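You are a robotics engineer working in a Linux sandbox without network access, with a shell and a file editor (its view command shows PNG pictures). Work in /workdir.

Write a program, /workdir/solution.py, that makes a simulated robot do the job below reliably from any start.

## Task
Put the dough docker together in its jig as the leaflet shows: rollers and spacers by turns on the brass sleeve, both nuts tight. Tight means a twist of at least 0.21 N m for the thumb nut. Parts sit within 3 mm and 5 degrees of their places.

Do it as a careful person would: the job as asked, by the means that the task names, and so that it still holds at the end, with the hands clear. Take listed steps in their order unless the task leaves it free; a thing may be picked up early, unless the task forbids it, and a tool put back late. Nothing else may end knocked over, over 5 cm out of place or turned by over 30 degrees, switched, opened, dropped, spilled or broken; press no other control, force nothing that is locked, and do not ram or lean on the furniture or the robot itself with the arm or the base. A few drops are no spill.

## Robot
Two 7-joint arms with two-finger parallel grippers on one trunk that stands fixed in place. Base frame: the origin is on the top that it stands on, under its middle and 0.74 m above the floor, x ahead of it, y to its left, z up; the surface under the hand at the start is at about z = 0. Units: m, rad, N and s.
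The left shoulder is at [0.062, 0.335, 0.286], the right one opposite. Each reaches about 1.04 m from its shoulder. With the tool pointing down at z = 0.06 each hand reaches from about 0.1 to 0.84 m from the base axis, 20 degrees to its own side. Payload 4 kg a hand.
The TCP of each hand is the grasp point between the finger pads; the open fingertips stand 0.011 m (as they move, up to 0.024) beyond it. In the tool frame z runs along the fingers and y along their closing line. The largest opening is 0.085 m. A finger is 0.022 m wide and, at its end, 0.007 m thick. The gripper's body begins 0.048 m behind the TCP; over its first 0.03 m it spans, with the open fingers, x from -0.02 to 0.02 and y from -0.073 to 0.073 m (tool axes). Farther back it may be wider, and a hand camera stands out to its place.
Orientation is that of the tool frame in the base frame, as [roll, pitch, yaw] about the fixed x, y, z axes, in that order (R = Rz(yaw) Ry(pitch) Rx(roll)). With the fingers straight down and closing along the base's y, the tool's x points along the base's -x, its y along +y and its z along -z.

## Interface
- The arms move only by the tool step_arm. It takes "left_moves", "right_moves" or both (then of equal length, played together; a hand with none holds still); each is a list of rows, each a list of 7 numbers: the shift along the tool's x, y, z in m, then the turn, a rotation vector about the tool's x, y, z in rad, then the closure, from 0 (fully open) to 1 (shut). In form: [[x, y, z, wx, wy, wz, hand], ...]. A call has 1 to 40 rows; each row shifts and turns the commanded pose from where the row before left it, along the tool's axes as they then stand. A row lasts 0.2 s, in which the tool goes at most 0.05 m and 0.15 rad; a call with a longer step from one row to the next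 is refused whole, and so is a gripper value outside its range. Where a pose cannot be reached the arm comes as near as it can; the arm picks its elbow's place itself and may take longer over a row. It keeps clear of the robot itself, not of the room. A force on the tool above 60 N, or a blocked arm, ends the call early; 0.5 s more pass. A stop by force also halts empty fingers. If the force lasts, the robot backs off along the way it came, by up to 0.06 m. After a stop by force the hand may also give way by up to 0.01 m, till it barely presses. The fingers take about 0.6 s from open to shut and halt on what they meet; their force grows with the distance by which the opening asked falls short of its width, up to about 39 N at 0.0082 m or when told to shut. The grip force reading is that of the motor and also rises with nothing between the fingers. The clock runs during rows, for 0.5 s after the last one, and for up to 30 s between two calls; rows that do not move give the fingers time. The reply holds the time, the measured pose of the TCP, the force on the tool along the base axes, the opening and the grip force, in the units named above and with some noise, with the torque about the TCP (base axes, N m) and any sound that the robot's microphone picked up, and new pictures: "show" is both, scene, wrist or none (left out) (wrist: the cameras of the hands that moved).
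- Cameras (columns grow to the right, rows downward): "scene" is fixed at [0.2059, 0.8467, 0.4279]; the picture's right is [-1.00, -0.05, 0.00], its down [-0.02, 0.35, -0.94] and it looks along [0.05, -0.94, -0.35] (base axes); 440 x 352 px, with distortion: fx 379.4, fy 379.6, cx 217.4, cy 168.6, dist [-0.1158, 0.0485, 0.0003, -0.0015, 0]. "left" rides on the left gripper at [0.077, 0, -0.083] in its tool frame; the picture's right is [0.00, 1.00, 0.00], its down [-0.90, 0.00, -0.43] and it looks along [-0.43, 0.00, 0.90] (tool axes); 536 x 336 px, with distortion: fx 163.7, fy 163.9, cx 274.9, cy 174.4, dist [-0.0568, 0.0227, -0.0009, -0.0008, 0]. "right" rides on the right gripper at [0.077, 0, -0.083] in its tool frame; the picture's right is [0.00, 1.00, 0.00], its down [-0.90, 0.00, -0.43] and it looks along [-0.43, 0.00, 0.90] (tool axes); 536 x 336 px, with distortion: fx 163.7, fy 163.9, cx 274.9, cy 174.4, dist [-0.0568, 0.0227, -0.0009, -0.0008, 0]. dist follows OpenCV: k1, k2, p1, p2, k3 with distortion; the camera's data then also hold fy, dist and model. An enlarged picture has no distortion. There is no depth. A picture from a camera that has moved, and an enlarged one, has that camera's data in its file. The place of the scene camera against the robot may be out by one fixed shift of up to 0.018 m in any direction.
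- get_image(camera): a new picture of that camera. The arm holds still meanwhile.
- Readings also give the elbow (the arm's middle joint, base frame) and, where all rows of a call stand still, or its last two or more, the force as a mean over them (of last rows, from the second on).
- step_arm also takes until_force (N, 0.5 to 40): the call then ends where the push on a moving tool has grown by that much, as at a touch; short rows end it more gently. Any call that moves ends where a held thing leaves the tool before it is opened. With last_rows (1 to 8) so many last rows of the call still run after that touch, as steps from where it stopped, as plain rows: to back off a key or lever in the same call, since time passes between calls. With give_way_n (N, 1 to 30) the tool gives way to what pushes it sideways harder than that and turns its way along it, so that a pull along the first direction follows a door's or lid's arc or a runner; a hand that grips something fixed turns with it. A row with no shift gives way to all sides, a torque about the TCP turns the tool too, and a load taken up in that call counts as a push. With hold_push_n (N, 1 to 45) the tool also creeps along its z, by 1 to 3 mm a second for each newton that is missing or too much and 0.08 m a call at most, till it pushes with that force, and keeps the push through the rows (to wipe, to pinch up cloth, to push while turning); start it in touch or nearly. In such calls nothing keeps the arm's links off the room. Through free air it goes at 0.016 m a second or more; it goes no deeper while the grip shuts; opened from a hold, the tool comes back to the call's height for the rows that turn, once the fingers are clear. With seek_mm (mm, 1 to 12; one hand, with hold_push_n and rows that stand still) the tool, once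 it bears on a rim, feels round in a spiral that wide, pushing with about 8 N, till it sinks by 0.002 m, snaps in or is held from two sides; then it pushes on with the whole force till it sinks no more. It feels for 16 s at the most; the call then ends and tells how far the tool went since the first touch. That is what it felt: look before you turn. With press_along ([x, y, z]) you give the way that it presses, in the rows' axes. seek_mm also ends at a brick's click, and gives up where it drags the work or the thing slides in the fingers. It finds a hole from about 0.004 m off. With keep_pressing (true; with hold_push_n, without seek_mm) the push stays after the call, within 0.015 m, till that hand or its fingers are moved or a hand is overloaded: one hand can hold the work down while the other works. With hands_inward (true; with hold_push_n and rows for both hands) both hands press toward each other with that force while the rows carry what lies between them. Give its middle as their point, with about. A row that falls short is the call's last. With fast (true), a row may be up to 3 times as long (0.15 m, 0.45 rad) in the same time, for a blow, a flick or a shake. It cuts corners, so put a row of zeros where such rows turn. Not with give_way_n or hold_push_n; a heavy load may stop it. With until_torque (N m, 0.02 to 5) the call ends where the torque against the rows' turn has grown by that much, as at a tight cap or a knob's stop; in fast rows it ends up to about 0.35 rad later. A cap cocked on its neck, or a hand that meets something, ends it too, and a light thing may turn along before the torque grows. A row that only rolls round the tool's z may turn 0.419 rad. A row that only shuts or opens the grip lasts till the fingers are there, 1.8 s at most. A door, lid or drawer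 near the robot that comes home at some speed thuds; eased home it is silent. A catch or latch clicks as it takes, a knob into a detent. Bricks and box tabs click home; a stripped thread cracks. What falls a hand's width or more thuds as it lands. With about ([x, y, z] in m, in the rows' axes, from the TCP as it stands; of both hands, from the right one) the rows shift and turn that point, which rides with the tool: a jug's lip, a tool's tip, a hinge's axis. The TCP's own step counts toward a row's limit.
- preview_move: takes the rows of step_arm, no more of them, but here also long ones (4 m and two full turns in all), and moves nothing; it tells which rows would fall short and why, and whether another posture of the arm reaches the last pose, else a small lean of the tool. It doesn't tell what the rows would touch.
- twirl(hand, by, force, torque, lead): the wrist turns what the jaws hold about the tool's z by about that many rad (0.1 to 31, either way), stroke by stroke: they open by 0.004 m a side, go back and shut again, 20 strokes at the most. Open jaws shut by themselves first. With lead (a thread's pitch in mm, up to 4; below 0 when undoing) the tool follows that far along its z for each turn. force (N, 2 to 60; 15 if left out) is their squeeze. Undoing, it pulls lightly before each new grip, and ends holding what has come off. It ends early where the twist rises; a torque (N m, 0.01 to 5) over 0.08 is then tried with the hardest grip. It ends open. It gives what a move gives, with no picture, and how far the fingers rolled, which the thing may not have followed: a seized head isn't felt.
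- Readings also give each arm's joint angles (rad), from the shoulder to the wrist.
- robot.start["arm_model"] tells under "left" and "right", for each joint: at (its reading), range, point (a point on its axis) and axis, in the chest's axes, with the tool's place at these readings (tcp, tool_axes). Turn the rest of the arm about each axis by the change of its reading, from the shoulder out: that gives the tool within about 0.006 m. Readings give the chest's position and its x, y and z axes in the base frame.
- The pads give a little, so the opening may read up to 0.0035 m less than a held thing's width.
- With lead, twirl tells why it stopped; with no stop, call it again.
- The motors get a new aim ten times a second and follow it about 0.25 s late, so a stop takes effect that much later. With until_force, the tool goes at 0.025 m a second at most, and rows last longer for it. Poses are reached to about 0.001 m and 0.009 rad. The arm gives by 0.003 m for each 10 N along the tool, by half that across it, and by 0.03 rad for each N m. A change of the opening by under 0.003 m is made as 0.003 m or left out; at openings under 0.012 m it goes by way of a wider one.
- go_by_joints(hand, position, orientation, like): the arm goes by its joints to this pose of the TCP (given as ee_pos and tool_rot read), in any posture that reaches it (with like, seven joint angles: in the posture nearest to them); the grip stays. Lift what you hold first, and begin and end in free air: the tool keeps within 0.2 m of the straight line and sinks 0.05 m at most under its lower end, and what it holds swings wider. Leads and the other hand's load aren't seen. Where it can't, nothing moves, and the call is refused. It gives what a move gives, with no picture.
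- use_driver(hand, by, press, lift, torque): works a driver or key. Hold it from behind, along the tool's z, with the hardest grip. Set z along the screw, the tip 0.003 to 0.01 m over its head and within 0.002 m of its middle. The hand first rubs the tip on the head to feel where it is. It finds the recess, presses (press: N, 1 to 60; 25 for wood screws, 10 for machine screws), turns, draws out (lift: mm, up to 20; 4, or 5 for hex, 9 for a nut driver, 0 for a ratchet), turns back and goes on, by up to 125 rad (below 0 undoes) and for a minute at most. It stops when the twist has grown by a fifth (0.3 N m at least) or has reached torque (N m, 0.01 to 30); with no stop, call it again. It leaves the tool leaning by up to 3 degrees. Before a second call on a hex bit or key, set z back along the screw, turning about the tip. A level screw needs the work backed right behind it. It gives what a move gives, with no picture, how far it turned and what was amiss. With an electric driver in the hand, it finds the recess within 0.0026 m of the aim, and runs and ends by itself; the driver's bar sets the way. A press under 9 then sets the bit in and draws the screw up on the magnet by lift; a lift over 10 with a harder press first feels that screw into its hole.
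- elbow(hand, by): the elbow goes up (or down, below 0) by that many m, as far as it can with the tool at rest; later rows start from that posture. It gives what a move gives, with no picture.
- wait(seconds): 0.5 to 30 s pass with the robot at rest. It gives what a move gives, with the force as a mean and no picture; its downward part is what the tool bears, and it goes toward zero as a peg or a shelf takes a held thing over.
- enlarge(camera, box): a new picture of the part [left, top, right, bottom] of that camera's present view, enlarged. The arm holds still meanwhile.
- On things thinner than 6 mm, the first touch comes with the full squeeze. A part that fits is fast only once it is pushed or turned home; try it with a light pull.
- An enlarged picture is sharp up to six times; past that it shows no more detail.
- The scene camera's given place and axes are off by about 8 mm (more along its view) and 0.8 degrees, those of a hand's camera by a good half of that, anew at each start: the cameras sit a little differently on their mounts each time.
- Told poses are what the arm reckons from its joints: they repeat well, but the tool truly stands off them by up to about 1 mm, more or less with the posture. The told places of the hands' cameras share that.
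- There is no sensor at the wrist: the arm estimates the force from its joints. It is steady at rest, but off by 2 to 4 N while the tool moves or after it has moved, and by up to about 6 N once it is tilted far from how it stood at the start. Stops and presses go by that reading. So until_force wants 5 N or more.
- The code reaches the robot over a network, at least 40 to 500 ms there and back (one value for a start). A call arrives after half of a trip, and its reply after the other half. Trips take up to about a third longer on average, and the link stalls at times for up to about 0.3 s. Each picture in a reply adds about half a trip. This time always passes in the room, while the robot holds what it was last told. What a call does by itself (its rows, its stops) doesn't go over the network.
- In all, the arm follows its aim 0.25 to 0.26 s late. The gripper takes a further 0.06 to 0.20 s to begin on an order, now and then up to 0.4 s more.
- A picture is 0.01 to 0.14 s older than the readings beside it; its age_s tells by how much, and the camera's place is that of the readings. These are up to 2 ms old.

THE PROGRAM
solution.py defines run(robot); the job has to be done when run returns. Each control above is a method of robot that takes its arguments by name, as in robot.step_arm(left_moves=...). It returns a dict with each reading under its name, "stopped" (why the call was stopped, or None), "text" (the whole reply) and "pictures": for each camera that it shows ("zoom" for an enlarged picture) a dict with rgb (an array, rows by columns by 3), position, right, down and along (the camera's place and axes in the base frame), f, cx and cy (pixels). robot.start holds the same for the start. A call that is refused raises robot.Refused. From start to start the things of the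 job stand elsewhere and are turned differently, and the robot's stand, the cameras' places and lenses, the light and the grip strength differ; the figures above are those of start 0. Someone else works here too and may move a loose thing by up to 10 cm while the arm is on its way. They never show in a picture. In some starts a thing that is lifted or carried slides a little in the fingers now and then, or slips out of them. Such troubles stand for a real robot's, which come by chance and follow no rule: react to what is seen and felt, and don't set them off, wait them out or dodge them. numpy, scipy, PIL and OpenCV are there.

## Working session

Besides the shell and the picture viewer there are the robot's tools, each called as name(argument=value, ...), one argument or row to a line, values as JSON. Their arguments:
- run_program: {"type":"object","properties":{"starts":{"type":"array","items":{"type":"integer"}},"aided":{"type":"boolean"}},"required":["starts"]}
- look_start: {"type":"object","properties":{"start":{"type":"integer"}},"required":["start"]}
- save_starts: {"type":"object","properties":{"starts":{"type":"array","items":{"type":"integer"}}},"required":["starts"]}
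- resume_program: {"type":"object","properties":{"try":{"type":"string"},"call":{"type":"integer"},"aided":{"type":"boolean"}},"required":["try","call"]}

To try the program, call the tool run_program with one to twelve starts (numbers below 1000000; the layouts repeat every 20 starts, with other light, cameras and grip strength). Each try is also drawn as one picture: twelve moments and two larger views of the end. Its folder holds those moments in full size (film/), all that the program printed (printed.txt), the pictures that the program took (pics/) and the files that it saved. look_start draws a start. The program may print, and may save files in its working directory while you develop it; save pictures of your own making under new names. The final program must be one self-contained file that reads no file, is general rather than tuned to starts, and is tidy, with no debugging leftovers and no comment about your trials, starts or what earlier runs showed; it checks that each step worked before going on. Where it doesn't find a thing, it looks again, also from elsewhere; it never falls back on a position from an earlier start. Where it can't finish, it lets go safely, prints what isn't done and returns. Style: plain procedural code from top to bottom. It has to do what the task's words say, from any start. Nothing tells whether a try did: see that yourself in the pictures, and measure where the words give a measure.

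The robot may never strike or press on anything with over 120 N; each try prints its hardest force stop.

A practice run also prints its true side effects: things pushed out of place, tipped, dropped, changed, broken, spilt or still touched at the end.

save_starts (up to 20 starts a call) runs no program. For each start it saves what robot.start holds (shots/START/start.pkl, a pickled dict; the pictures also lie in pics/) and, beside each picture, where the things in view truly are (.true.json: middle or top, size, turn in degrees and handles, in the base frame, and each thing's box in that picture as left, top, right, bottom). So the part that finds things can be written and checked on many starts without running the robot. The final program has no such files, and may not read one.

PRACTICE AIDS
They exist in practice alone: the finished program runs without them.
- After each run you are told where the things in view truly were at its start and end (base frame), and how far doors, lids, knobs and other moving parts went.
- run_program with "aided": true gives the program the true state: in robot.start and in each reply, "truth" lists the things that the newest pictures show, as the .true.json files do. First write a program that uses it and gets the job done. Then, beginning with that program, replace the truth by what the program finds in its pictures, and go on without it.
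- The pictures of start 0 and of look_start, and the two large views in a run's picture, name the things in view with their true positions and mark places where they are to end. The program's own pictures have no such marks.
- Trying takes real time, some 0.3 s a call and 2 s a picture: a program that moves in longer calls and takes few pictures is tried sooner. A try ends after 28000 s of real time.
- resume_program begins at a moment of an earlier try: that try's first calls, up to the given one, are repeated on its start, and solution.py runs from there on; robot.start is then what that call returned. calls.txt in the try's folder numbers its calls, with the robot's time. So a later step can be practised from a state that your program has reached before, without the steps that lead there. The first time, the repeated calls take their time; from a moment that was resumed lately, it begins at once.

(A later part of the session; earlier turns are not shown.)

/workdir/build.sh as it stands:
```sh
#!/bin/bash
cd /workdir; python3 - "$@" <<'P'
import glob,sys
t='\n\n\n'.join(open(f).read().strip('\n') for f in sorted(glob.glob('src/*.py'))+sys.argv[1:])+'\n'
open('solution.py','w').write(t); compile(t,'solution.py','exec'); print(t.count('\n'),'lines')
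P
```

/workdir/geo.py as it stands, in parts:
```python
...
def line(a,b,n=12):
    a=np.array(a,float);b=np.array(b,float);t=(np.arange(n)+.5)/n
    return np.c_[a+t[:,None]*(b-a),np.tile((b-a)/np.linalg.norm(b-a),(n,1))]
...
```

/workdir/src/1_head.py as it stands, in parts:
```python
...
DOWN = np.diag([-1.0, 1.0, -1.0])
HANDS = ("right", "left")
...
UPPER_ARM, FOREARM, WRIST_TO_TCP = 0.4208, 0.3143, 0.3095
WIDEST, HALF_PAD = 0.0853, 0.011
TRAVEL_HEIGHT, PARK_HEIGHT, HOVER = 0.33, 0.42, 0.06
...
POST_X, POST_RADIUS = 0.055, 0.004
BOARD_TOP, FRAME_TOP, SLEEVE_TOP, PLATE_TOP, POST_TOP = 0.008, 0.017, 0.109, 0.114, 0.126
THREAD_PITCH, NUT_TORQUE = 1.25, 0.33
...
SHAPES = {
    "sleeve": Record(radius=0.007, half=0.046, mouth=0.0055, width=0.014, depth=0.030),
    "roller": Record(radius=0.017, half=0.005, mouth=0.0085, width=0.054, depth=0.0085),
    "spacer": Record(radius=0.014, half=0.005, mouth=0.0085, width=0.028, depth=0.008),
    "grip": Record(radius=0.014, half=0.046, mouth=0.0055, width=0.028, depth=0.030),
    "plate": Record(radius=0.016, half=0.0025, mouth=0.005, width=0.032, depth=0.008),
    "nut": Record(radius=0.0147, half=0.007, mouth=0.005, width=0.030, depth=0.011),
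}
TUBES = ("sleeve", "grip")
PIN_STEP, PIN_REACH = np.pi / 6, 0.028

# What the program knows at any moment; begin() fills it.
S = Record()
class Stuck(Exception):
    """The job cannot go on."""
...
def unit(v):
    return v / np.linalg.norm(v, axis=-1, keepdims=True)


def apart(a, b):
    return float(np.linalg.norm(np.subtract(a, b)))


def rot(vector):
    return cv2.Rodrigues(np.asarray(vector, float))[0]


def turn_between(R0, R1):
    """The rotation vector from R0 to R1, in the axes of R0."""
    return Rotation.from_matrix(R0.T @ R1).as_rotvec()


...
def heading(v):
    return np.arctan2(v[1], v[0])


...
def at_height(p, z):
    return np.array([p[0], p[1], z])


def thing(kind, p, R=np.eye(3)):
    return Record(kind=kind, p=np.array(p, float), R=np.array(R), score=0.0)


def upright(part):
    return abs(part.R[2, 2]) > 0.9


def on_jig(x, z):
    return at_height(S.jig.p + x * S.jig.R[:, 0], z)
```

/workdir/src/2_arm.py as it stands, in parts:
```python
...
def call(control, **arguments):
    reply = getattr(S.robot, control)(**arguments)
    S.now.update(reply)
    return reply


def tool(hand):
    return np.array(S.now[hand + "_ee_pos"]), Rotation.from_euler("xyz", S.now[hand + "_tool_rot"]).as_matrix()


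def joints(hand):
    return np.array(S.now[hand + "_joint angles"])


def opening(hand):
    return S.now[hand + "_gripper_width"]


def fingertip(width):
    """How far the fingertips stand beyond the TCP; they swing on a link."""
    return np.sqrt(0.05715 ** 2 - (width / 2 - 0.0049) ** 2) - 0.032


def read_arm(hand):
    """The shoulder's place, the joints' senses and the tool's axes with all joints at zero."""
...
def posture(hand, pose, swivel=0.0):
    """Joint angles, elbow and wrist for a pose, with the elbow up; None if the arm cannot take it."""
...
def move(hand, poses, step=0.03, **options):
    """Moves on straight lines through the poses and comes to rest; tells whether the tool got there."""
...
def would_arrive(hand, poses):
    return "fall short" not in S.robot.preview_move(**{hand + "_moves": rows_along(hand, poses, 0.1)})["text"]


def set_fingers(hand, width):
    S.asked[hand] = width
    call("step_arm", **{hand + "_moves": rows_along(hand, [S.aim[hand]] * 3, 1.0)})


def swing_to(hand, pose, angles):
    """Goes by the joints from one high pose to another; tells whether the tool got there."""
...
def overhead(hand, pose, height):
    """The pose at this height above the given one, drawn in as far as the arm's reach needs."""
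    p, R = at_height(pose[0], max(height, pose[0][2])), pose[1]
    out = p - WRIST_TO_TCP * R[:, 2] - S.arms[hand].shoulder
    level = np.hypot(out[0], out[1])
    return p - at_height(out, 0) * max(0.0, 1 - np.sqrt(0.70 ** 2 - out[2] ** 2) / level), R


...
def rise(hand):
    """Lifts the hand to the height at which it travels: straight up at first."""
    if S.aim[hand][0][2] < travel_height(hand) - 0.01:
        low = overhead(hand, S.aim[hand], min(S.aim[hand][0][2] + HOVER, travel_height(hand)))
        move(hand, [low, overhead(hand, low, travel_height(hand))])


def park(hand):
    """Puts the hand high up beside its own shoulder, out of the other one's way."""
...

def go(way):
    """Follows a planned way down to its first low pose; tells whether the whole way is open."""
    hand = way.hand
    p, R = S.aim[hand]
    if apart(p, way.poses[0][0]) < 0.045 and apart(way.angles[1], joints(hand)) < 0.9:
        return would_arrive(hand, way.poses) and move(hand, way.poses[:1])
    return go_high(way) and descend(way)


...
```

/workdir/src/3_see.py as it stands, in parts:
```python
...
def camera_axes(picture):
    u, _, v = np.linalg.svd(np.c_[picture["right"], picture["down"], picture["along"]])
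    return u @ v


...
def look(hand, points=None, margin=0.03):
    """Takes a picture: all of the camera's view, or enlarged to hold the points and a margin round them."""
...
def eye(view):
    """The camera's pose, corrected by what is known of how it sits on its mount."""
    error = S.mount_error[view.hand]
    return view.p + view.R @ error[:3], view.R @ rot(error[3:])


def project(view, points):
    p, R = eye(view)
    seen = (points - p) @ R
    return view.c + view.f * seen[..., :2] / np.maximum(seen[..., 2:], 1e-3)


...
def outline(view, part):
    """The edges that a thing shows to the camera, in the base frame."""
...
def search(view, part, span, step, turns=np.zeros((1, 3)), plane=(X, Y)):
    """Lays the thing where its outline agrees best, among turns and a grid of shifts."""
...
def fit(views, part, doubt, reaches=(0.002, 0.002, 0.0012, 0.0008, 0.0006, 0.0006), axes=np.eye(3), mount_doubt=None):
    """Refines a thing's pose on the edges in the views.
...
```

View /workdir/v/a.png

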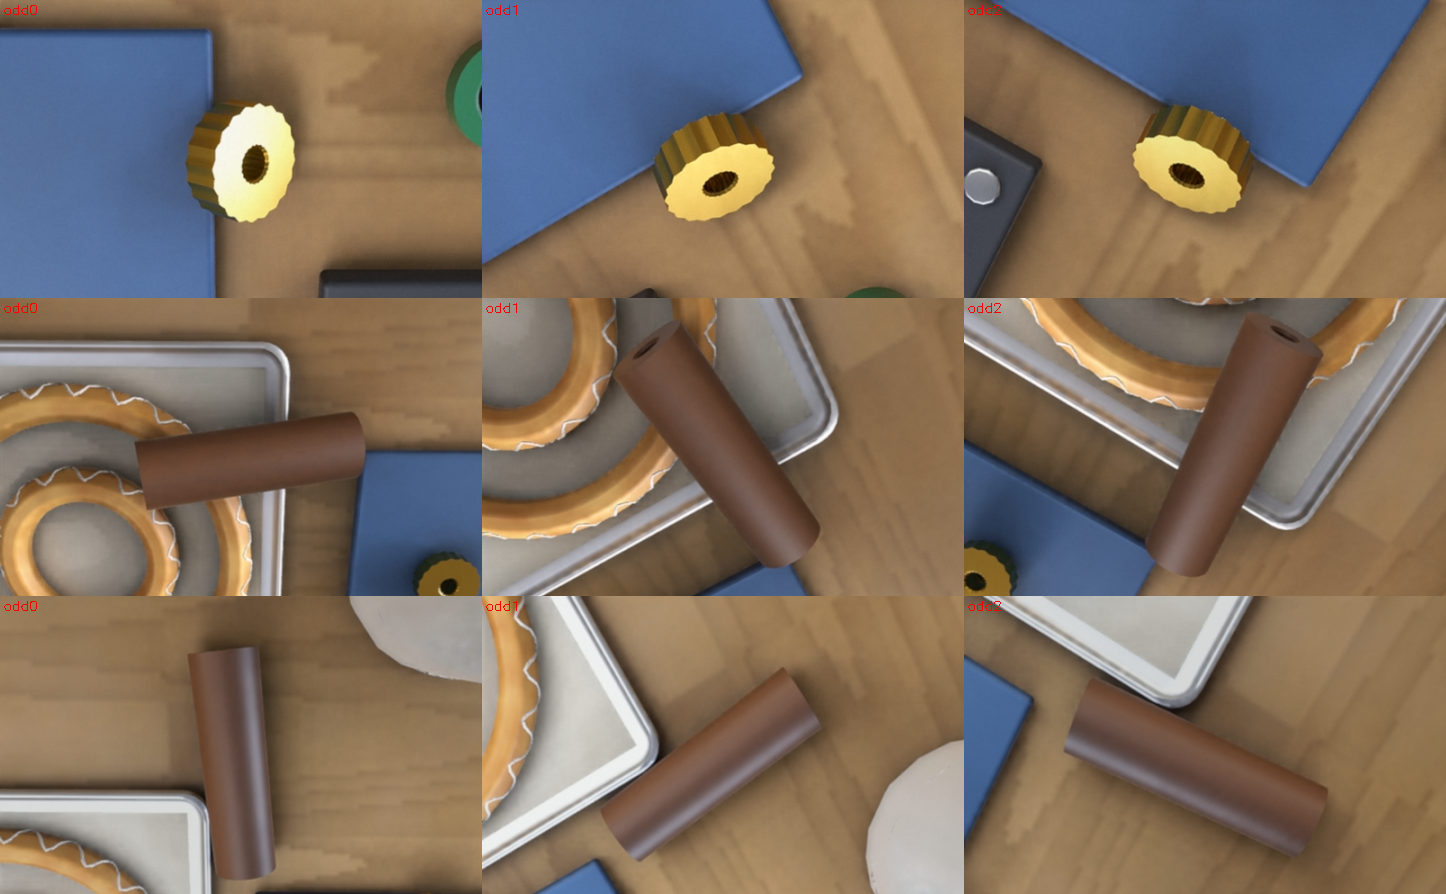

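```bash
cd /workdir
python3 - <<'E'
import re
p='src/1_head.py'; t=open(p).read()
t=t.replace('radius=0.017, half','radius=0.0171, half').replace('radius=0.014, half','radius=0.0139, half').replace('half=0.007, mouth=0.005, width=0.030, depth=0.011','half=0.005, mouth=0.0049, width=0.030, depth=0.0095')
t=t.replace('PIN_STEP, PIN_REACH = np.pi / 6, 0.028','PIN_STEP, PIN_REACH = np.pi / 6, 0.028\nCOLLAR = 0.004')
t=t.replace('R=np.array(R), score=0.0)','R=np.array(R), score=0.0, clutter=np.zeros((0, 4)))')
t=t.replace('''def on_jig(''','''def underside(kind):
    """How far a part reaches below its middle; the nut has a collar under its knurled head."""
    return SHAPES[kind].half + (COLLAR if kind == "nut" else 0.0)


def on_jig(''')
open(p,'w').write(t)
p='src/2_arm.py'; t=open(p).read()
t=t[:t.index('def go(way):')]+'''def close_by(way):
    return apart(S.aim[way.hand][0], way.poses[0][0]) < 0.045 and apart(way.angles[1], joints(way.hand)) < 0.9


def go_high(way):
    """Goes to the top of a planned way; tells whether the tool got there."""
    park(HANDS[1 - HANDS.index(way.hand)])
    rise(way.hand)
    return swing_to(way.hand, way.top, way.angles[0])


def go_low(way):
    """Goes on to the first low pose of a planned way, if the arm can follow all of the way."""
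    lead = [] if close_by(way) else [overhead(way.hand, way.poses[0], way.poses[0][0][2] + HOVER)]
    return would_arrive(way.hand, lead + way.poses) and move(way.hand, lead + way.poses[:1])
'''
open(p,'w').write(t)
E
cat > src/5_plan.py <<'E'
# ---------------------------------------------------------------- planning

def hand_hull(width):
    """Balls (x, y, z, radius) that cover the fingers, and balls that cover the rest of the hand."""
    tip, half = fingertip(width), width / 2
    fingers = [[x, s * (half + radius), tip - back, radius] for s in (1, -1) for x in (-0.0075, 0, 0.0075)
               for back, radius in ((0.0035, 0.0035), (0.012, 0.0045), (0.024, 0.006))]
    body = [[0, s * y, z, radius] for s in (1, -1) for y, z, radius in
            ((half + 0.012, tip - 0.043, 0.015), (0.04 + 0.3 * half, -0.052, 0.02), (0.045, -0.078, 0.024))]
    body += [[0, 0, -0.072, 0.024], [0, 0, -0.11, 0.042], [0, 0, -0.15, 0.045], [0, 0, -0.18, 0.065],
             [0, 0, -0.24, 0.05], [0, 0, -WRIST_TO_TCP, 0.055], [0.082, 0, -0.092, 0.028], [0.055, 0, -0.115, 0.028]]
    return np.array(fingers), np.array(body)


def gap(balls, pose, columns):
    """The least room between balls that ride with a pose and upright columns (x, y, top, radius)."""
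    centres = pose[0] + balls[:, :3] @ pose[1].T
    room = centres[:, 2] - balls[:, 3]
    if len(columns):
        beside = np.hypot(centres[:, :1] - columns[:, 0], centres[:, 1:2] - columns[:, 1]) - columns[:, 3]
        above = centres[:, 2:] - columns[:, 2]
        outside = np.hypot(np.maximum(beside, 0), np.maximum(above, 0)) + np.minimum(np.maximum(beside, above), 0)
        room = np.minimum(room, outside.min(1) - balls[:, 3])
    return room.min()


def tall_things(part=None, post=None):
    """Columns for all that stands in the way, but for the part to be taken or the post to be served."""
    columns = [[*S.arms[hand].shoulder[:2], 0.3, 0.05] for hand in HANDS] + [[-0.05, 0, 0.1, 0.055], [-0.05, 0, 0.8, 0.025]]
    for x in (POST_X, -POST_X):
        if x != post:
            columns.append([*on_jig(x, 0)[:2], POST_TOP + 0.003, 0.015])
            if x > 0 and S.stack_top > FRAME_TOP:
                columns.append([*on_jig(x, 0)[:2], S.stack_top, PIN_REACH])
    for other in S.parts:
        if other is not part and other.kind in TUBES and upright(other):
            columns.append([*other.p[:2], other.p[2] + SHAPES[other.kind].half, SHAPES[other.kind].radius + 0.004])
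    return np.vstack([columns, S.room])


def plan_way(hand, poses, width, columns, height=TRAVEL_HEIGHT, wrist_room=0.0):
    """A way from overhead through the poses, with the arm's postures and a cost; None if there is none."""
    top = overhead(hand, poses[0], height)
    for swivel in (0, 0.35, -0.35, 0.7, -0.7):
        bents = []
        for pose in poses[::-1] + [top]:
            bents.insert(0, posture(hand, pose, swivel))
            if bents[0] is None:
                break
        if bents[0] and abs(np.diff([bent.angles[4:] for bent in bents], axis=0)).max() < 1.3:
            break
    else:
        return None
    if abs(bents[-1].angles[6]) > S.arms[hand].limits[6, 1] - wrist_room:
        return None
    fingers, body = hand_hull(width)
    passed = poses + [(poses[0][0] + k * (top[0] - poses[0][0]), top[1]) for k in (0.25, 0.5, 1.0)]
    forearm = np.c_[np.linspace(bents[-1].wrist, bents[-1].elbow, 5), np.full(5, 0.05)]
    room = min([gap(body, pose, columns) for pose in passed] + [gap(forearm, (0 * Z, np.eye(3)), columns)])
    if room < 0.003 or min(gap(fingers, pose, columns) for pose in passed) < -0.0005:
        return None
    cost = (abs(swivel) + 40 * max(0.0, 0.035 - room) + 0.25 * apart(bents[1].angles, joints(hand))
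            + 20 * max(0.0, 0.28 - bents[-1].span, bents[-1].span - 0.70) + 2 * max(0.0, 0.45 - abs(bents[-1].angles[5]))
            + max(0.0, abs(bents[-1].angles[6]) - 2.4))
    return Record(hand=hand, top=top, poses=poses, angles=[bent.angles for bent in bents], cost=cost, width=width)


def was_refused(hand, R, refused):
    return any(way.hand == hand and np.linalg.norm(turn_between(way.top[1], R)) < 0.45 for way in refused)


def cheapest(ways):
    return min((way for way in ways if way), key=lambda way: way.cost, default=None)


def carrying(held, centre, yaw):
    """The tool's pose that stands the held part upright at this place."""
    R = rot(yaw * Z) @ held.R.T
    return centre - R @ held.p, R


def lowest_hold(held, step):
    """How low the part's middle can be brought on its post before the post's tip meets the palm."""
    return max(step.z, POST_TOP + 0.006 - (0.048 + held.p[2]))


def aside_pose(held, step, yaw):
    """The pose from which the camera sees both the held part and the post."""
    p, R = carrying(held, on_jig(step.x, POST_TOP + 0.018 + underside(held.kind)), yaw)
    forward = unit(at_height(np.cross(R[:, 1], -Z), 0))
    return p - (0.032 * R[:, 1] if held.kind == "plate" else (0.018 + SHAPES[held.kind].width / 2) * forward), R


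def plan_placing(hand, held, step, refused=()):
    """The best way to bring a held part onto its post."""
    period = {"plate": np.pi, "roller": PIN_STEP}.get(held.kind, np.pi / 8)
    columns, ways = tall_things(post=step.x), []
    for yaw in heading(S.jig.R[:, 0]) + step.turn + np.arange(0, 2 * np.pi - 0.01, period):
        poses = [aside_pose(held, step, yaw), carrying(held, on_jig(step.x, lowest_hold(held, step)), yaw)]
        if not was_refused(hand, poses[0][1], refused):
            way = plan_way(hand, poses, SHAPES[held.kind].width + 0.012, columns,
                           TRAVEL_HEIGHT + 0.04 * (held.kind in TUBES), 2.0 * (held.kind == "nut"))
            if way:
                way.yaw = yaw
                ways.append(way)
    return cheapest(ways)


def plan_setting_down(hand, held, refused=()):
    """The best way to stand a held part on a cleared spot, from which it can be taken squarely."""
    columns, ways = tall_things(), []
    for spot in S.cleared:
        centre = spot + (underside(held.kind) + 0.0005) * Z
        poses = [(centre + 0.02 * Z, rot(yaw * Z) @ DOWN) for yaw in (0, 2, 4)]
        square = cheapest(plan_way(hand, [pose], 0.045, columns) for pose in poses)
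        if square and all(apart(part.p, centre) > 0.07 for part in S.parts):
            for yaw in np.arange(0, 2 * np.pi, np.pi / 4):
                p, R = carrying(held, centre, yaw)
                way = not was_refused(hand, R, refused) and plan_way(hand, [(p + HOVER * Z, R), (p, R)], 0.045, columns)
                if way:
                    way.cost += square.cost
                    way.centre, way.yaw = centre, yaw
                    ways.append(way)
    return cheapest(ways)


def hold(kind, lean, depth, over):
    """The part's pose in the tool's axes for a grasp that leans by this angle about the closing line.

    The fingers' farthest corners are depth below the part's top, and over beyond its axis.
    """
    shape = SHAPES[kind]
    R = rot(-lean * Y) @ DOWN
    sideways = -R[:, 0] * (np.sign(lean) or 1.0)
    tip = (R[:, 2] * (shape.half - depth + HALF_PAD * abs(np.sin(lean)))
           + sideways * (over - HALF_PAD * abs(np.cos(lean))))
    return thing(kind, fingertip(shape.width) * Z - tip, R)


def holds(part):
    """The ways to hold a part, each with a cost, the squarest first."""
    shape = SHAPES[part.kind]
    if abs(part.R[2, 2]) > 0.5:
        leans = (0, 6, -6) if part.kind == "roller" else (0, 10, -10, 20, -20, 30, 40)
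        depth = min(shape.depth, part.p[2] + shape.half - 0.0015) if upright(part) else shape.depth
        return [(0.05 * abs(lean) + 0.3 * (lean < 0), hold(part.kind, np.radians(lean), depth,
                 HALF_PAD + 0.009 * abs(np.sin(np.radians(lean))))) for lean in leans]
    depths = (0.035, 0.05, 0.06) if part.kind in TUBES else (shape.depth,)
    return [(0.03 * abs(lean + 50) + 10 * depth, hold(part.kind, np.radians(lean), depth, min(0.010, shape.radius - 0.0015)))
            for lean in (-50, -40, -60, -30, -70) for depth in depths]


def stances(part):
    """The part's axes for each direction from which the fingers may close on it."""
    if part.kind == "plate":
        return [part.R @ rot(turn * Z) for turn in (0, np.pi)]
    if part.kind == "roller":
        return [part.R @ rot((k + 0.5) * PIN_STEP * Z) for k in range(12)]
    ends = (1, -1) if abs(part.R[2, 2]) <= 0.5 and part.kind != "nut" else (1,)
    axes = []
    for axis in [end * part.R[:, 2] for end in ends]:
        level = unit(np.cross(Z, axis) + 1e-9 * Y)
        axes += [np.c_[np.cross(level, axis), level, axis] @ rot(k * np.pi / 12 * Z) for k in range(24)]
    return axes


def plan_grasp(part, step, refused):
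    """The best way to take a part, with a hand and a hold that can also bring it to its place."""
    columns, best = tall_things(part=part), None
    width = SHAPES[part.kind].width + 0.014
    for (extra, held), hand in product(holds(part), HANDS):
        extra += 0.8 * (hand != S.busy) + 0.5 * (hand not in S.calibrated)
        if best and extra > best.cost:
            continue
        ways = []
        for axes in stances(part):
            R = axes @ held.R.T
            p = part.p - R @ held.p
            if R[2, 2] < -0.4 and abs(R[2, 1]) < 0.45 and not was_refused(hand, R, refused):
                way = plan_way(hand, [(p + HOVER * Z, R), (p, R)], width, columns)
                if way:
                    way.cost += extra + 3 * abs(R[2, 1]) + 300 * max(0.0, 0.001 - gap(hand_hull(width)[0], (p, R), part.clutter))
                    way.held = thing(part.kind, held.p, held.R @ rot((part.kind == "roller") * PIN_STEP / 2 * Z))
                    ways.append(way)
        way = cheapest(ways)
        if way and not askew(way.held):
            if not plan_placing(hand, way.held, step):
                continue
        elif way:
            way.cost += 1.5
            if not plan_setting_down(hand, way.held):
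                continue
        best = cheapest([best, way])
    return best


def askew(held):
    """Whether a nut sits too far off the tool's axis to be turned by the wrist."""
    return held.kind == "nut" and (held.R[2, 2] > -np.cos(0.1) or np.hypot(held.p[0], held.p[1]) > 0.003)
E
cat > src/6_job.py <<'E'
# ---------------------------------------------------------------- the job

def begin(robot):
    vars(S).clear()
    S.robot, S.now = robot, dict(robot.start)
    S.arms = {hand: read_arm(hand) for hand in HANDS}
    S.aim = {hand: tool(hand) for hand in HANDS}
    S.asked = {hand: WIDEST for hand in HANDS}
    S.mount, S.mount_error = {}, {hand: np.zeros(6) for hand in HANDS}
    for hand in HANDS:
        (p, R), picture = tool(hand), robot.start["pictures"][hand]
        S.mount[hand] = R.T @ (picture["position"] - p), R.T @ camera_axes(picture)
    S.busy, S.held, S.calibrated = None, {}, {}
    S.jig, S.parts, S.cleared, S.room, S.stack_top = None, [], [], np.zeros((0, 4)), FRAME_TOP


def leaflet():
    """The steps: the part, where along the frame and how high its middle ends, and how it is turned."""
    steps = [("sleeve", POST_X, (FRAME_TOP + SLEEVE_TOP) / 2, 0.0)]
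    for k in range(9):
        steps.append(("spacer" if k % 2 else "roller", POST_X, FRAME_TOP + 0.01 * k + 0.005, (k % 4 == 2) * PIN_STEP / 2))
    steps += [("grip", -POST_X, (FRAME_TOP + SLEEVE_TOP) / 2, 0.0), ("plate", 0.0, (SLEEVE_TOP + PLATE_TOP) / 2, 0.0)]
    steps += [("nut", x, PLATE_TOP + underside("nut"), 0.0) for x in (POST_X, -POST_X)]
    return [Record(kind=kind, x=x, z=z, turn=turn) for kind, x, z, turn in steps]


def calibrate(hand):
    """Looks at the jig from several sides, to learn where it is and how the camera sits on this hand."""
    columns, options = tall_things(), []
    for yaw in np.arange(0, 2 * np.pi, np.pi / 8):
        R = rot(yaw * Z) @ DOWN
        options.append([plan_way(hand, [(on_jig(0, 0.215) - 0.04 * R[:, 0], R)], WIDEST, columns),
                        plan_way(hand, [(on_jig(0, 0.2) - 0.02 * R[:, 0], R @ rot(0.45 * Y))], WIDEST, columns)])
    square = sorted((way for way, _ in options if way), key=lambda way: way.angles[1][6])
    leaning = [way for _, way in options if way]
    if len(square) < 4 or not leaning:
        raise Stuck(f"the {hand} hand cannot look at the jig from enough sides")
    middle = np.clip(square[len(square) // 2].angles[1][6], -1.0, 1.0)
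    picks = [(square, middle - 1.5), (square, middle), (leaning, middle), (square, middle + 1.5)]
    set_fingers(hand, WIDEST)
    views = []
    for ways, angle in picks if joints(hand)[6] < middle else picks[::-1]:
        for way in sorted(ways, key=lambda way: abs(way.angles[1][6] - angle) + 0.3 * way.cost)[:3]:
            if go_high(way) and go_low(way):
                views.append(look(hand, [on_jig(x, z) for x in (-0.075, 0.075) for z in (0, 0.1)], 0.035))
                break
    jig = thing("jig", S.jig.p, S.jig.R)
    fit(views, jig, [0.01, 0.01, 0.0003, 1e-6, 1e-6, 0.05], np.repeat([0.009, 0.006, 0.004, 0.002, 0.001], 3),
        mount_doubt=np.repeat([0.005, 0.01], 3))
    if len(views) < 3 or jig.score < 0.4:
        raise Stuck(f"the {hand} camera could not be calibrated on the jig")
    S.jig = S.calibrated[hand] = jig
    S.busy = hand


def holds_something(hand, kind):
    return abs(opening(hand) - SHAPES[kind].width + 0.001) < 0.0055


def take(part, step):
    """Looks at a part from close by and grips it; returns the hand that holds it, or None."""
    refused, looked = [], False
    for _ in range(12):
        way = plan_grasp(part, step, refused)
        if way is None:
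            break
        hand = S.busy = way.hand
        if hand not in S.calibrated:
            calibrate(hand)
            continue
        if not close_by(way):
            looked = False
            if not go_high(way):
                refused.append(way)
                continue
            S.asked[hand] = WIDEST
        if not go_low(way):
            refused.append(way)
            continue
        if not looked:
            part, looked = examine(hand, part), True
            if part is None:
                return None
            continue
        set_fingers(hand, way.width)
        p, R = way.poses[1]
        reach = 0.035 if part.kind in TUBES and upright(part) else 0.02
        if not (move(hand, [(p + reach * Z, R)]) and move(hand, [(p, R)], until_force=6)) and tool(hand)[0][2] > p[2] + 0.0015:
            move(hand, way.poses[:1])
            refused.append(way)
            looked = False
            continue
        set_fingers(hand, 0.0)
        if not holds_something(hand, part.kind):
            set_fingers(hand, way.width)
            S.asked[hand] = way.width
            move(hand, way.poses[:1])
            set_fingers(hand, WIDEST)
            looked = False
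            continue
        S.parts.remove(part)
        S.held[hand] = way.held
        if upright(part) and part.kind in ("roller", "spacer") and part.p[2] < 0.007:
            S.cleared.append(at_height(part.p, 0))
        move(hand, [(p + 0.025 * Z, R)], step=0.01)
        return hand
    S.parts.remove(part)
    return None


def in_base(held, pose):
    return thing(held.kind, pose[0] + pose[1] @ held.p, pose[1] @ held.R)


def measure_in_hand(hand, others=()):
    """Looks at the held part, and at other points with it; updates its pose in the fingers and returns the view."""
    held = S.held[hand]
    shape = SHAPES[held.kind]
    guess = in_base(held, tool(hand))
    ends = [guess.p + s * (guess.R[:, 0] * 0.06 if held.kind == "plate" else guess.R[:, 2] * shape.half) for s in (1, -1)]
    view = look(hand, ends + list(others), 0.008 + min(shape.width / 2, 0.022))
    p, R = view.tool
    stay, slid = in_base(held, view.tool), in_base(held, view.tool)
    search(view, stay, 0.0015, 0.0005, plane=(R[:, 0], R[:, 2]))
    fit([view], stay, [0.002, 0.0005, 0.001, 0.004, 0.01, 0.01], axes=R)
    search(view, slid, 0.012, 0.001, np.outer(np.arange(-0.5, 0.51, 0.05), R[:, 1]), (R[:, 0], R[:, 2]))
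    fit([view], slid, [0.004, 0.0005, 0.004, 0.01, 0.1, 0.01], axes=R)
    seen = slid if slid.score > stay.score + 0.06 else stay
    S.held[hand] = thing(held.kind, R.T @ (seen.p - p), R.T @ seen.R)
    S.held[hand].score = seen.score
    return view


def find_post(view, x):
    post = thing("post", on_jig(x, POST_TOP))
    search(view, post, 0.002, 0.0004)
    fit([view], post, [0.001, 0.001, 1e-6, 1e-6, 1e-6, 1e-6], (0.0008, 0.0006, 0.0005))
    return post.p if post.score > 0.35 else on_jig(x, POST_TOP)


def let_go(hand):
    """Opens the fingers a little and lifts them clear."""
    held = S.held.pop(hand)
    set_fingers(hand, SHAPES[held.kind].width + 0.012)
    move(hand, [overhead(hand, S.aim[hand], max(S.aim[hand][0][2] + 0.045, 0.0))], step=0.02)


def carry(hand, plan):
    """Carries the held part along the best open way that plan gives; returns that way, or None."""
    refused = []
    for _ in range(6):
        way = plan(refused)
        if way is None or not holds_something(hand, S.held[hand].kind):
            return None
        if (close_by(way) or go_high(way)) and go_low(way):
            return way
        refused.append(way)
    return None


def lower_onto_post(hand, step):
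    """Brings the held part down over its post; tells whether it went on."""
    posts = (POST_X, -POST_X) if step.kind == "plate" else (step.x,)
    for attempt in range(4):
        way = carry(hand, lambda refused: plan_placing(hand, S.held[hand], step, refused))
        if way is None:
            return False
        view = measure_in_hand(hand, [on_jig(x, POST_TOP) for x in posts])
        held = S.held[hand]
        if askew(held) or not holds_something(hand, step.kind):
            return False
        tips = [find_post(view, x) for x in posts]
        tip, yaw = np.mean(tips, axis=0), way.yaw
        below = underside(step.kind)
        clear = carrying(held, at_height(tip, POST_TOP + 0.018 + below), yaw)
        move(hand, [clear, carrying(held, at_height(tip, POST_TOP + 0.004 + below), yaw)], step=0.015)
        lowest = POST_TOP + below - 0.006 if step.kind == "nut" else lowest_hold(held, step) - 0.0005
        move(hand, [carrying(held, at_height(tip, lowest), yaw)], step=0.02, until_force=8)
        bottom = in_base(held, tool(hand)).p[2] - below
        print("  lowered", step.kind, "bottom", round(bottom, 4), "want", round(lowest - below, 4), S.now[hand + "_wrist_force"], S.now["stopped"])
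        if step.kind == "nut":
            return True
        if bottom < max(lowest - below + 0.002, SLEEVE_TOP - 0.012):
            return True
        move(hand, [clear], step=0.015)
    return False


def screw_on(hand):
    """Runs the nut down its thread and tightens it."""
    def show(label):
        print("  ", label, S.now["clock"], S.now[hand + "_ee_pos"], S.now[hand + "_wrist_force"], S.now[hand + "_moment"], opening(hand), joints(hand)[6], "|", S.now["stopped"], "|", [l for l in S.now["text"].split("\n") if not l.startswith(("left_", "right_", "chest", "clock"))])
    show("start")
    for _ in range(5):
        call("twirl", hand=hand, by=20.0, force=15, torque=NUT_TORQUE, lead=THREAD_PITCH)
        show("twirl")
        if S.now["stopped"]:
            break
    S.aim[hand] = tool(hand)
    return True


def set_down(hand):
    way = carry(hand, lambda refused: plan_setting_down(hand, S.held[hand], refused))
    if way:
        measure_in_hand(hand)
        held = S.held[hand]
        p, R = carrying(held, way.centre, way.yaw)
        move(hand, [(p + 0.015 * Z, R)])
        move(hand, [(p - 0.001 * Z, R)], until_force=5)
        S.parts.append(thing(held.kind, way.centre))
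    let_go(hand)


def do_step(step):
    for _ in range(6):
        hand = take(find(step.kind), step)
        if hand is None:
            continue
        if not askew(S.held[hand]) and lower_onto_post(hand, step):
            if step.kind == "nut":
                screw_on(hand)
            let_go(hand)
            if step.kind in ("roller", "spacer"):
                S.stack_top = step.z + SHAPES[step.kind].half
            return
        set_down(hand)
    raise Stuck(f"the {step.kind} would not go to its place")


def run(robot):
    begin(robot)
    steps = leaflet()
    try:
        survey()
        while steps:
            do_step(steps[0])
            steps.pop(0)
    except (Stuck, robot.Refused) as trouble:
        print(f"Stopped: {trouble}. Not done: {', '.join(step.kind for step in steps)}.")
    for hand in HANDS:
        rise(hand)
E
cat > dev/aid.py <<'E'
KINDS={'brass sleeve':'sleeve','wooden grip':'grip','pin roller':'roller','green spacer':'spacer','side plate':'plate','thumb nut':'nut'}
def truth_update(truth):
    for t in truth:
        if t['name']=='docker frame' and S.jig is None: S.jig=thing('jig',at_height(t['centre'],0),rot((np.radians(t['yaw'])+np.pi)*Z))
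        if t['name'] in KINDS:
            k=KINDS[t['name']]; p=np.array(t['centre'])+(k=='nut')*0.002*Z
            if not any(o.kind==k and apart(o.p,p)<0.01 for o in S.parts): S.parts.append(thing(k,p,rot(np.radians(t['yaw'])*Z)))
def survey():
    truth_update(S.robot.start['truth']); park('left'); h='right'
    for y in (-0.25,0.05):
        pose=(np.array([0.28,y,0.33]),DOWN); swing_to(h,pose,posture(h,pose,0).angles if posture(h,pose,0) else joints(h))
        truth_update(S.robot.get_image(camera=h)['truth'])
    print([(p.kind,p.p.tolist()) for p in S.parts],S.jig.p)
    S.room=np.array([[0.6+0.55*z,y,z,0.02] for y in np.arange(-0.9,0.35,0.03) for z in (0.04,0.1,0.18,0.265)])
def find(kind):
    return min((p for p in S.parts if p.kind==kind),key=lambda p:apart(p.p,S.jig.p))
def examine(hand,part):
    v=look(hand,[part.p+s*SHAPES[part.kind].half*part.R[:,2] for s in (1,-1)],0.08 if part.kind=='plate' else 0.04); p0=part.p.copy()
    search(v,part,0.003,0.001); fit([v],part,[.005,.005,1e-6,1e-6,1e-6,.1 if part.kind in('plate','roller') else 1e-6])
    print(S.now['clock'],'examine',hand,part.kind,np.round(part.p,4),np.round((part.p-p0)*1e3,1),round(part.score,2))
    return part
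_m=measure_in_hand
def measure_in_hand(hand,others=()):
    h0=S.held[hand]; v=_m(hand,others); h=S.held[hand]
    print('  in hand',h.kind,np.round(h0.p*1e3,1),np.round((h.p-h0.p)*1e3,2),np.round(np.degrees(h0.R@turn_between(h0.R,h.R)),2),round(h.score,2),'w',opening(hand),S.now[hand+'_grip_force'])
    im=v.rgb[:,:,::-1].copy()
    for t in [in_base(h,v.tool)]+[thing('post',o) for o in others]:
        for u in project(v,outline(v,t)[0]): cv2.circle(im,tuple(np.round(u*16).astype(int).tolist()),12,(0,0,255),-1,cv2.LINE_AA,4)
    cv2.imwrite(f"hand_{S.now['clock']:06.1f}.png",im)
    return v
_p=find_post
def find_post(view,x):
    p=_p(view,x); print('  post',np.round((p-on_jig(x,POST_TOP))*1e3,2)); return p
_c=calibrate
def calibrate(hand):
    _c(hand); print(S.now['clock'],'calibrated',hand,np.round(S.jig.p,4),np.round(S.mount_error[hand]*[1e3,1e3,1e3,57.3,57.3,57.3],2),round(S.jig.score,2))
E
./build.sh dev/aid.py
```

```text
981 lines
```

run_program(
  starts=[1],
  aided=true,
)

```text
start 1: the program crashed; ended at 92 s after 58 calls; force stops 0; side effects: dk wheel3 is still touched; picture: runs/009_start1/film.png
truly, at the start (base frame, m): brass sleeve middle [0.466, -0.305, 0.054], turned -86.0 degrees; wooden grip middle [0.443, -0.085, 0.046], turned 96.0 degrees; pin roller middle [0.252, 0.247, 0.005], turned 63.0 degrees; pin roller middle [0.218, 0.123, 0.005], turned -97.0 degrees; pin roller middle [0.391, 0.273, 0.005], turned -170.0 degrees; pin roller middle [0.377, 0.091, 0.005], turned 146.0 degrees; pin roller middle [0.489, 0.121, 0.005], turned 152.0 degrees; green spacer middle [0.302, 0.07, 0.005], turned 40.0 degrees; green spacer middle [0.274, -0.067, 0.005], turned -49.0 degrees; green spacer middle [0.263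, -0.207, 0.005], turned -161.0 degrees; green spacer middle [0.21, -0.196, 0.005], turned 105.0 degrees; side plate middle [0.389, -0.355, 0.021], turned -86.0 degrees; thumb nut middle [0.321, -0.426, 0.015], turned -31.0 degrees; docker leaflet middle [0.67, 0.112, 0.133], turned -92.0 degrees; blue parts board middle [0.389, -0.355, 0.015], turned -86.0 degrees; docker frame middle [0.36, -0.11, 0.069], turned -90.0 degrees
truly, at the end (base frame, m): brass sleeve middle [0.361, -0.055, 0.063], turned -44.0 degrees; wooden grip middle [0.443, -0.085, 0.046], turned 96.0 degrees; pin roller middle [0.252, 0.247, 0.005], turned 63.0 degrees; pin roller middle [0.218, 0.123, 0.005], turned -97.0 degrees; pin roller middle [0.391, 0.273, 0.005], turned -170.0 degrees; pin roller middle [0.377, 0.09, 0.005], turned 146.0 degrees; pin roller middle [0.489, 0.121, 0.005], turned 152.0 degrees; green spacer middle [0.302, 0.07, 0.005], turned 40.0 degrees; green spacer middle [0.274, -0.067, 0.005], turned -49.0 degrees; green spacer middle [0.263, -0.207, 0.005], turned -161.0 degrees; green spacer middle [0.21, -0.196, 0.005], turned 105.0 degrees; side plate middle [0.389, -0.355, 0.021], turned -86.0 degrees; thumb nut middle [0.16, -0.129, 0.007], turned 17.0 degrees; thumb nut middle [0.321, -0.427, 0.015], turned -31.0 degrees; docker frame middle [0.36, -0.111, 0.069], turned -90.0 degrees; docker leaflet middle [0.67, 0.112, 0.133], turned -92.0 degrees
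[('sleeve', [0.466, -0.305, 0.054]), ('grip', [0.443, -0.085, 0.046]), ('roller', [0.252, 0.247, 0.005]), ('roller', [0.218, 0.123, 0.005]), ('roller', [0.391, 0.273, 0.005]), ('roller', [0.377, 0.091, 0.005]), ('roller', [0.489, 0.121, 0.005]), ('spacer', [0.302, 0.07, 0.005]), ('spacer', [0.274, -0.067, 0.005]), ('spacer', [0.263, -0.207, 0.005]), ('spacer', [0.21, -0.196, 0.005]), ('plate', [0.389, -0.355, 0.021]), ('nut', [0.321, -0.426, 0.017]), ('nut', [0.16, -0.129, 0.009000000000000001])] [ 0.36 -0.11  0.  ]
43.8 calibrated right [ 3.597e-01 -1.101e-01 -1.000e-04] [ 3.61 -0.65 -0.71  0.45 -0.53 -0.53] 0.86
50.8 examine right sleeve [ 0.4659 -0.3055  0.054 ] [-0.1 -0.5 -0. ] 0.88
  in hand sleeve [ 0.   0.  41.1] [ 0.56 -0.18  1.31] [-0.05  0.16  0.  ] 0.77 w 0.0128 41.0
  post [ 1.68 -0.55 -0.  ]
  lowered sleeve bottom 0.0166 want 0.0165 [-1.2, 0.4, -1.8] None
84.7 examine right roller [0.3771 0.0907 0.005 ] [ 0.1 -0.3 -0. ] 0.84
Traceback (most recent call last):
  File "solution.py", line 938, in run
    do_step(steps[0])
    ~~~~~~~^^^^^^^^^^
  File "solution.py", line 918, in do_step
    hand = take(find(step.kind), step)
  File "solution.py", line 802, in take
    S.parts.remove(part)
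    ~~~~~~~~~~~~~~^^^^^^
ValueError: The truth value of an array with more than one element is ambiguous. Use a.any() or a.all()
```

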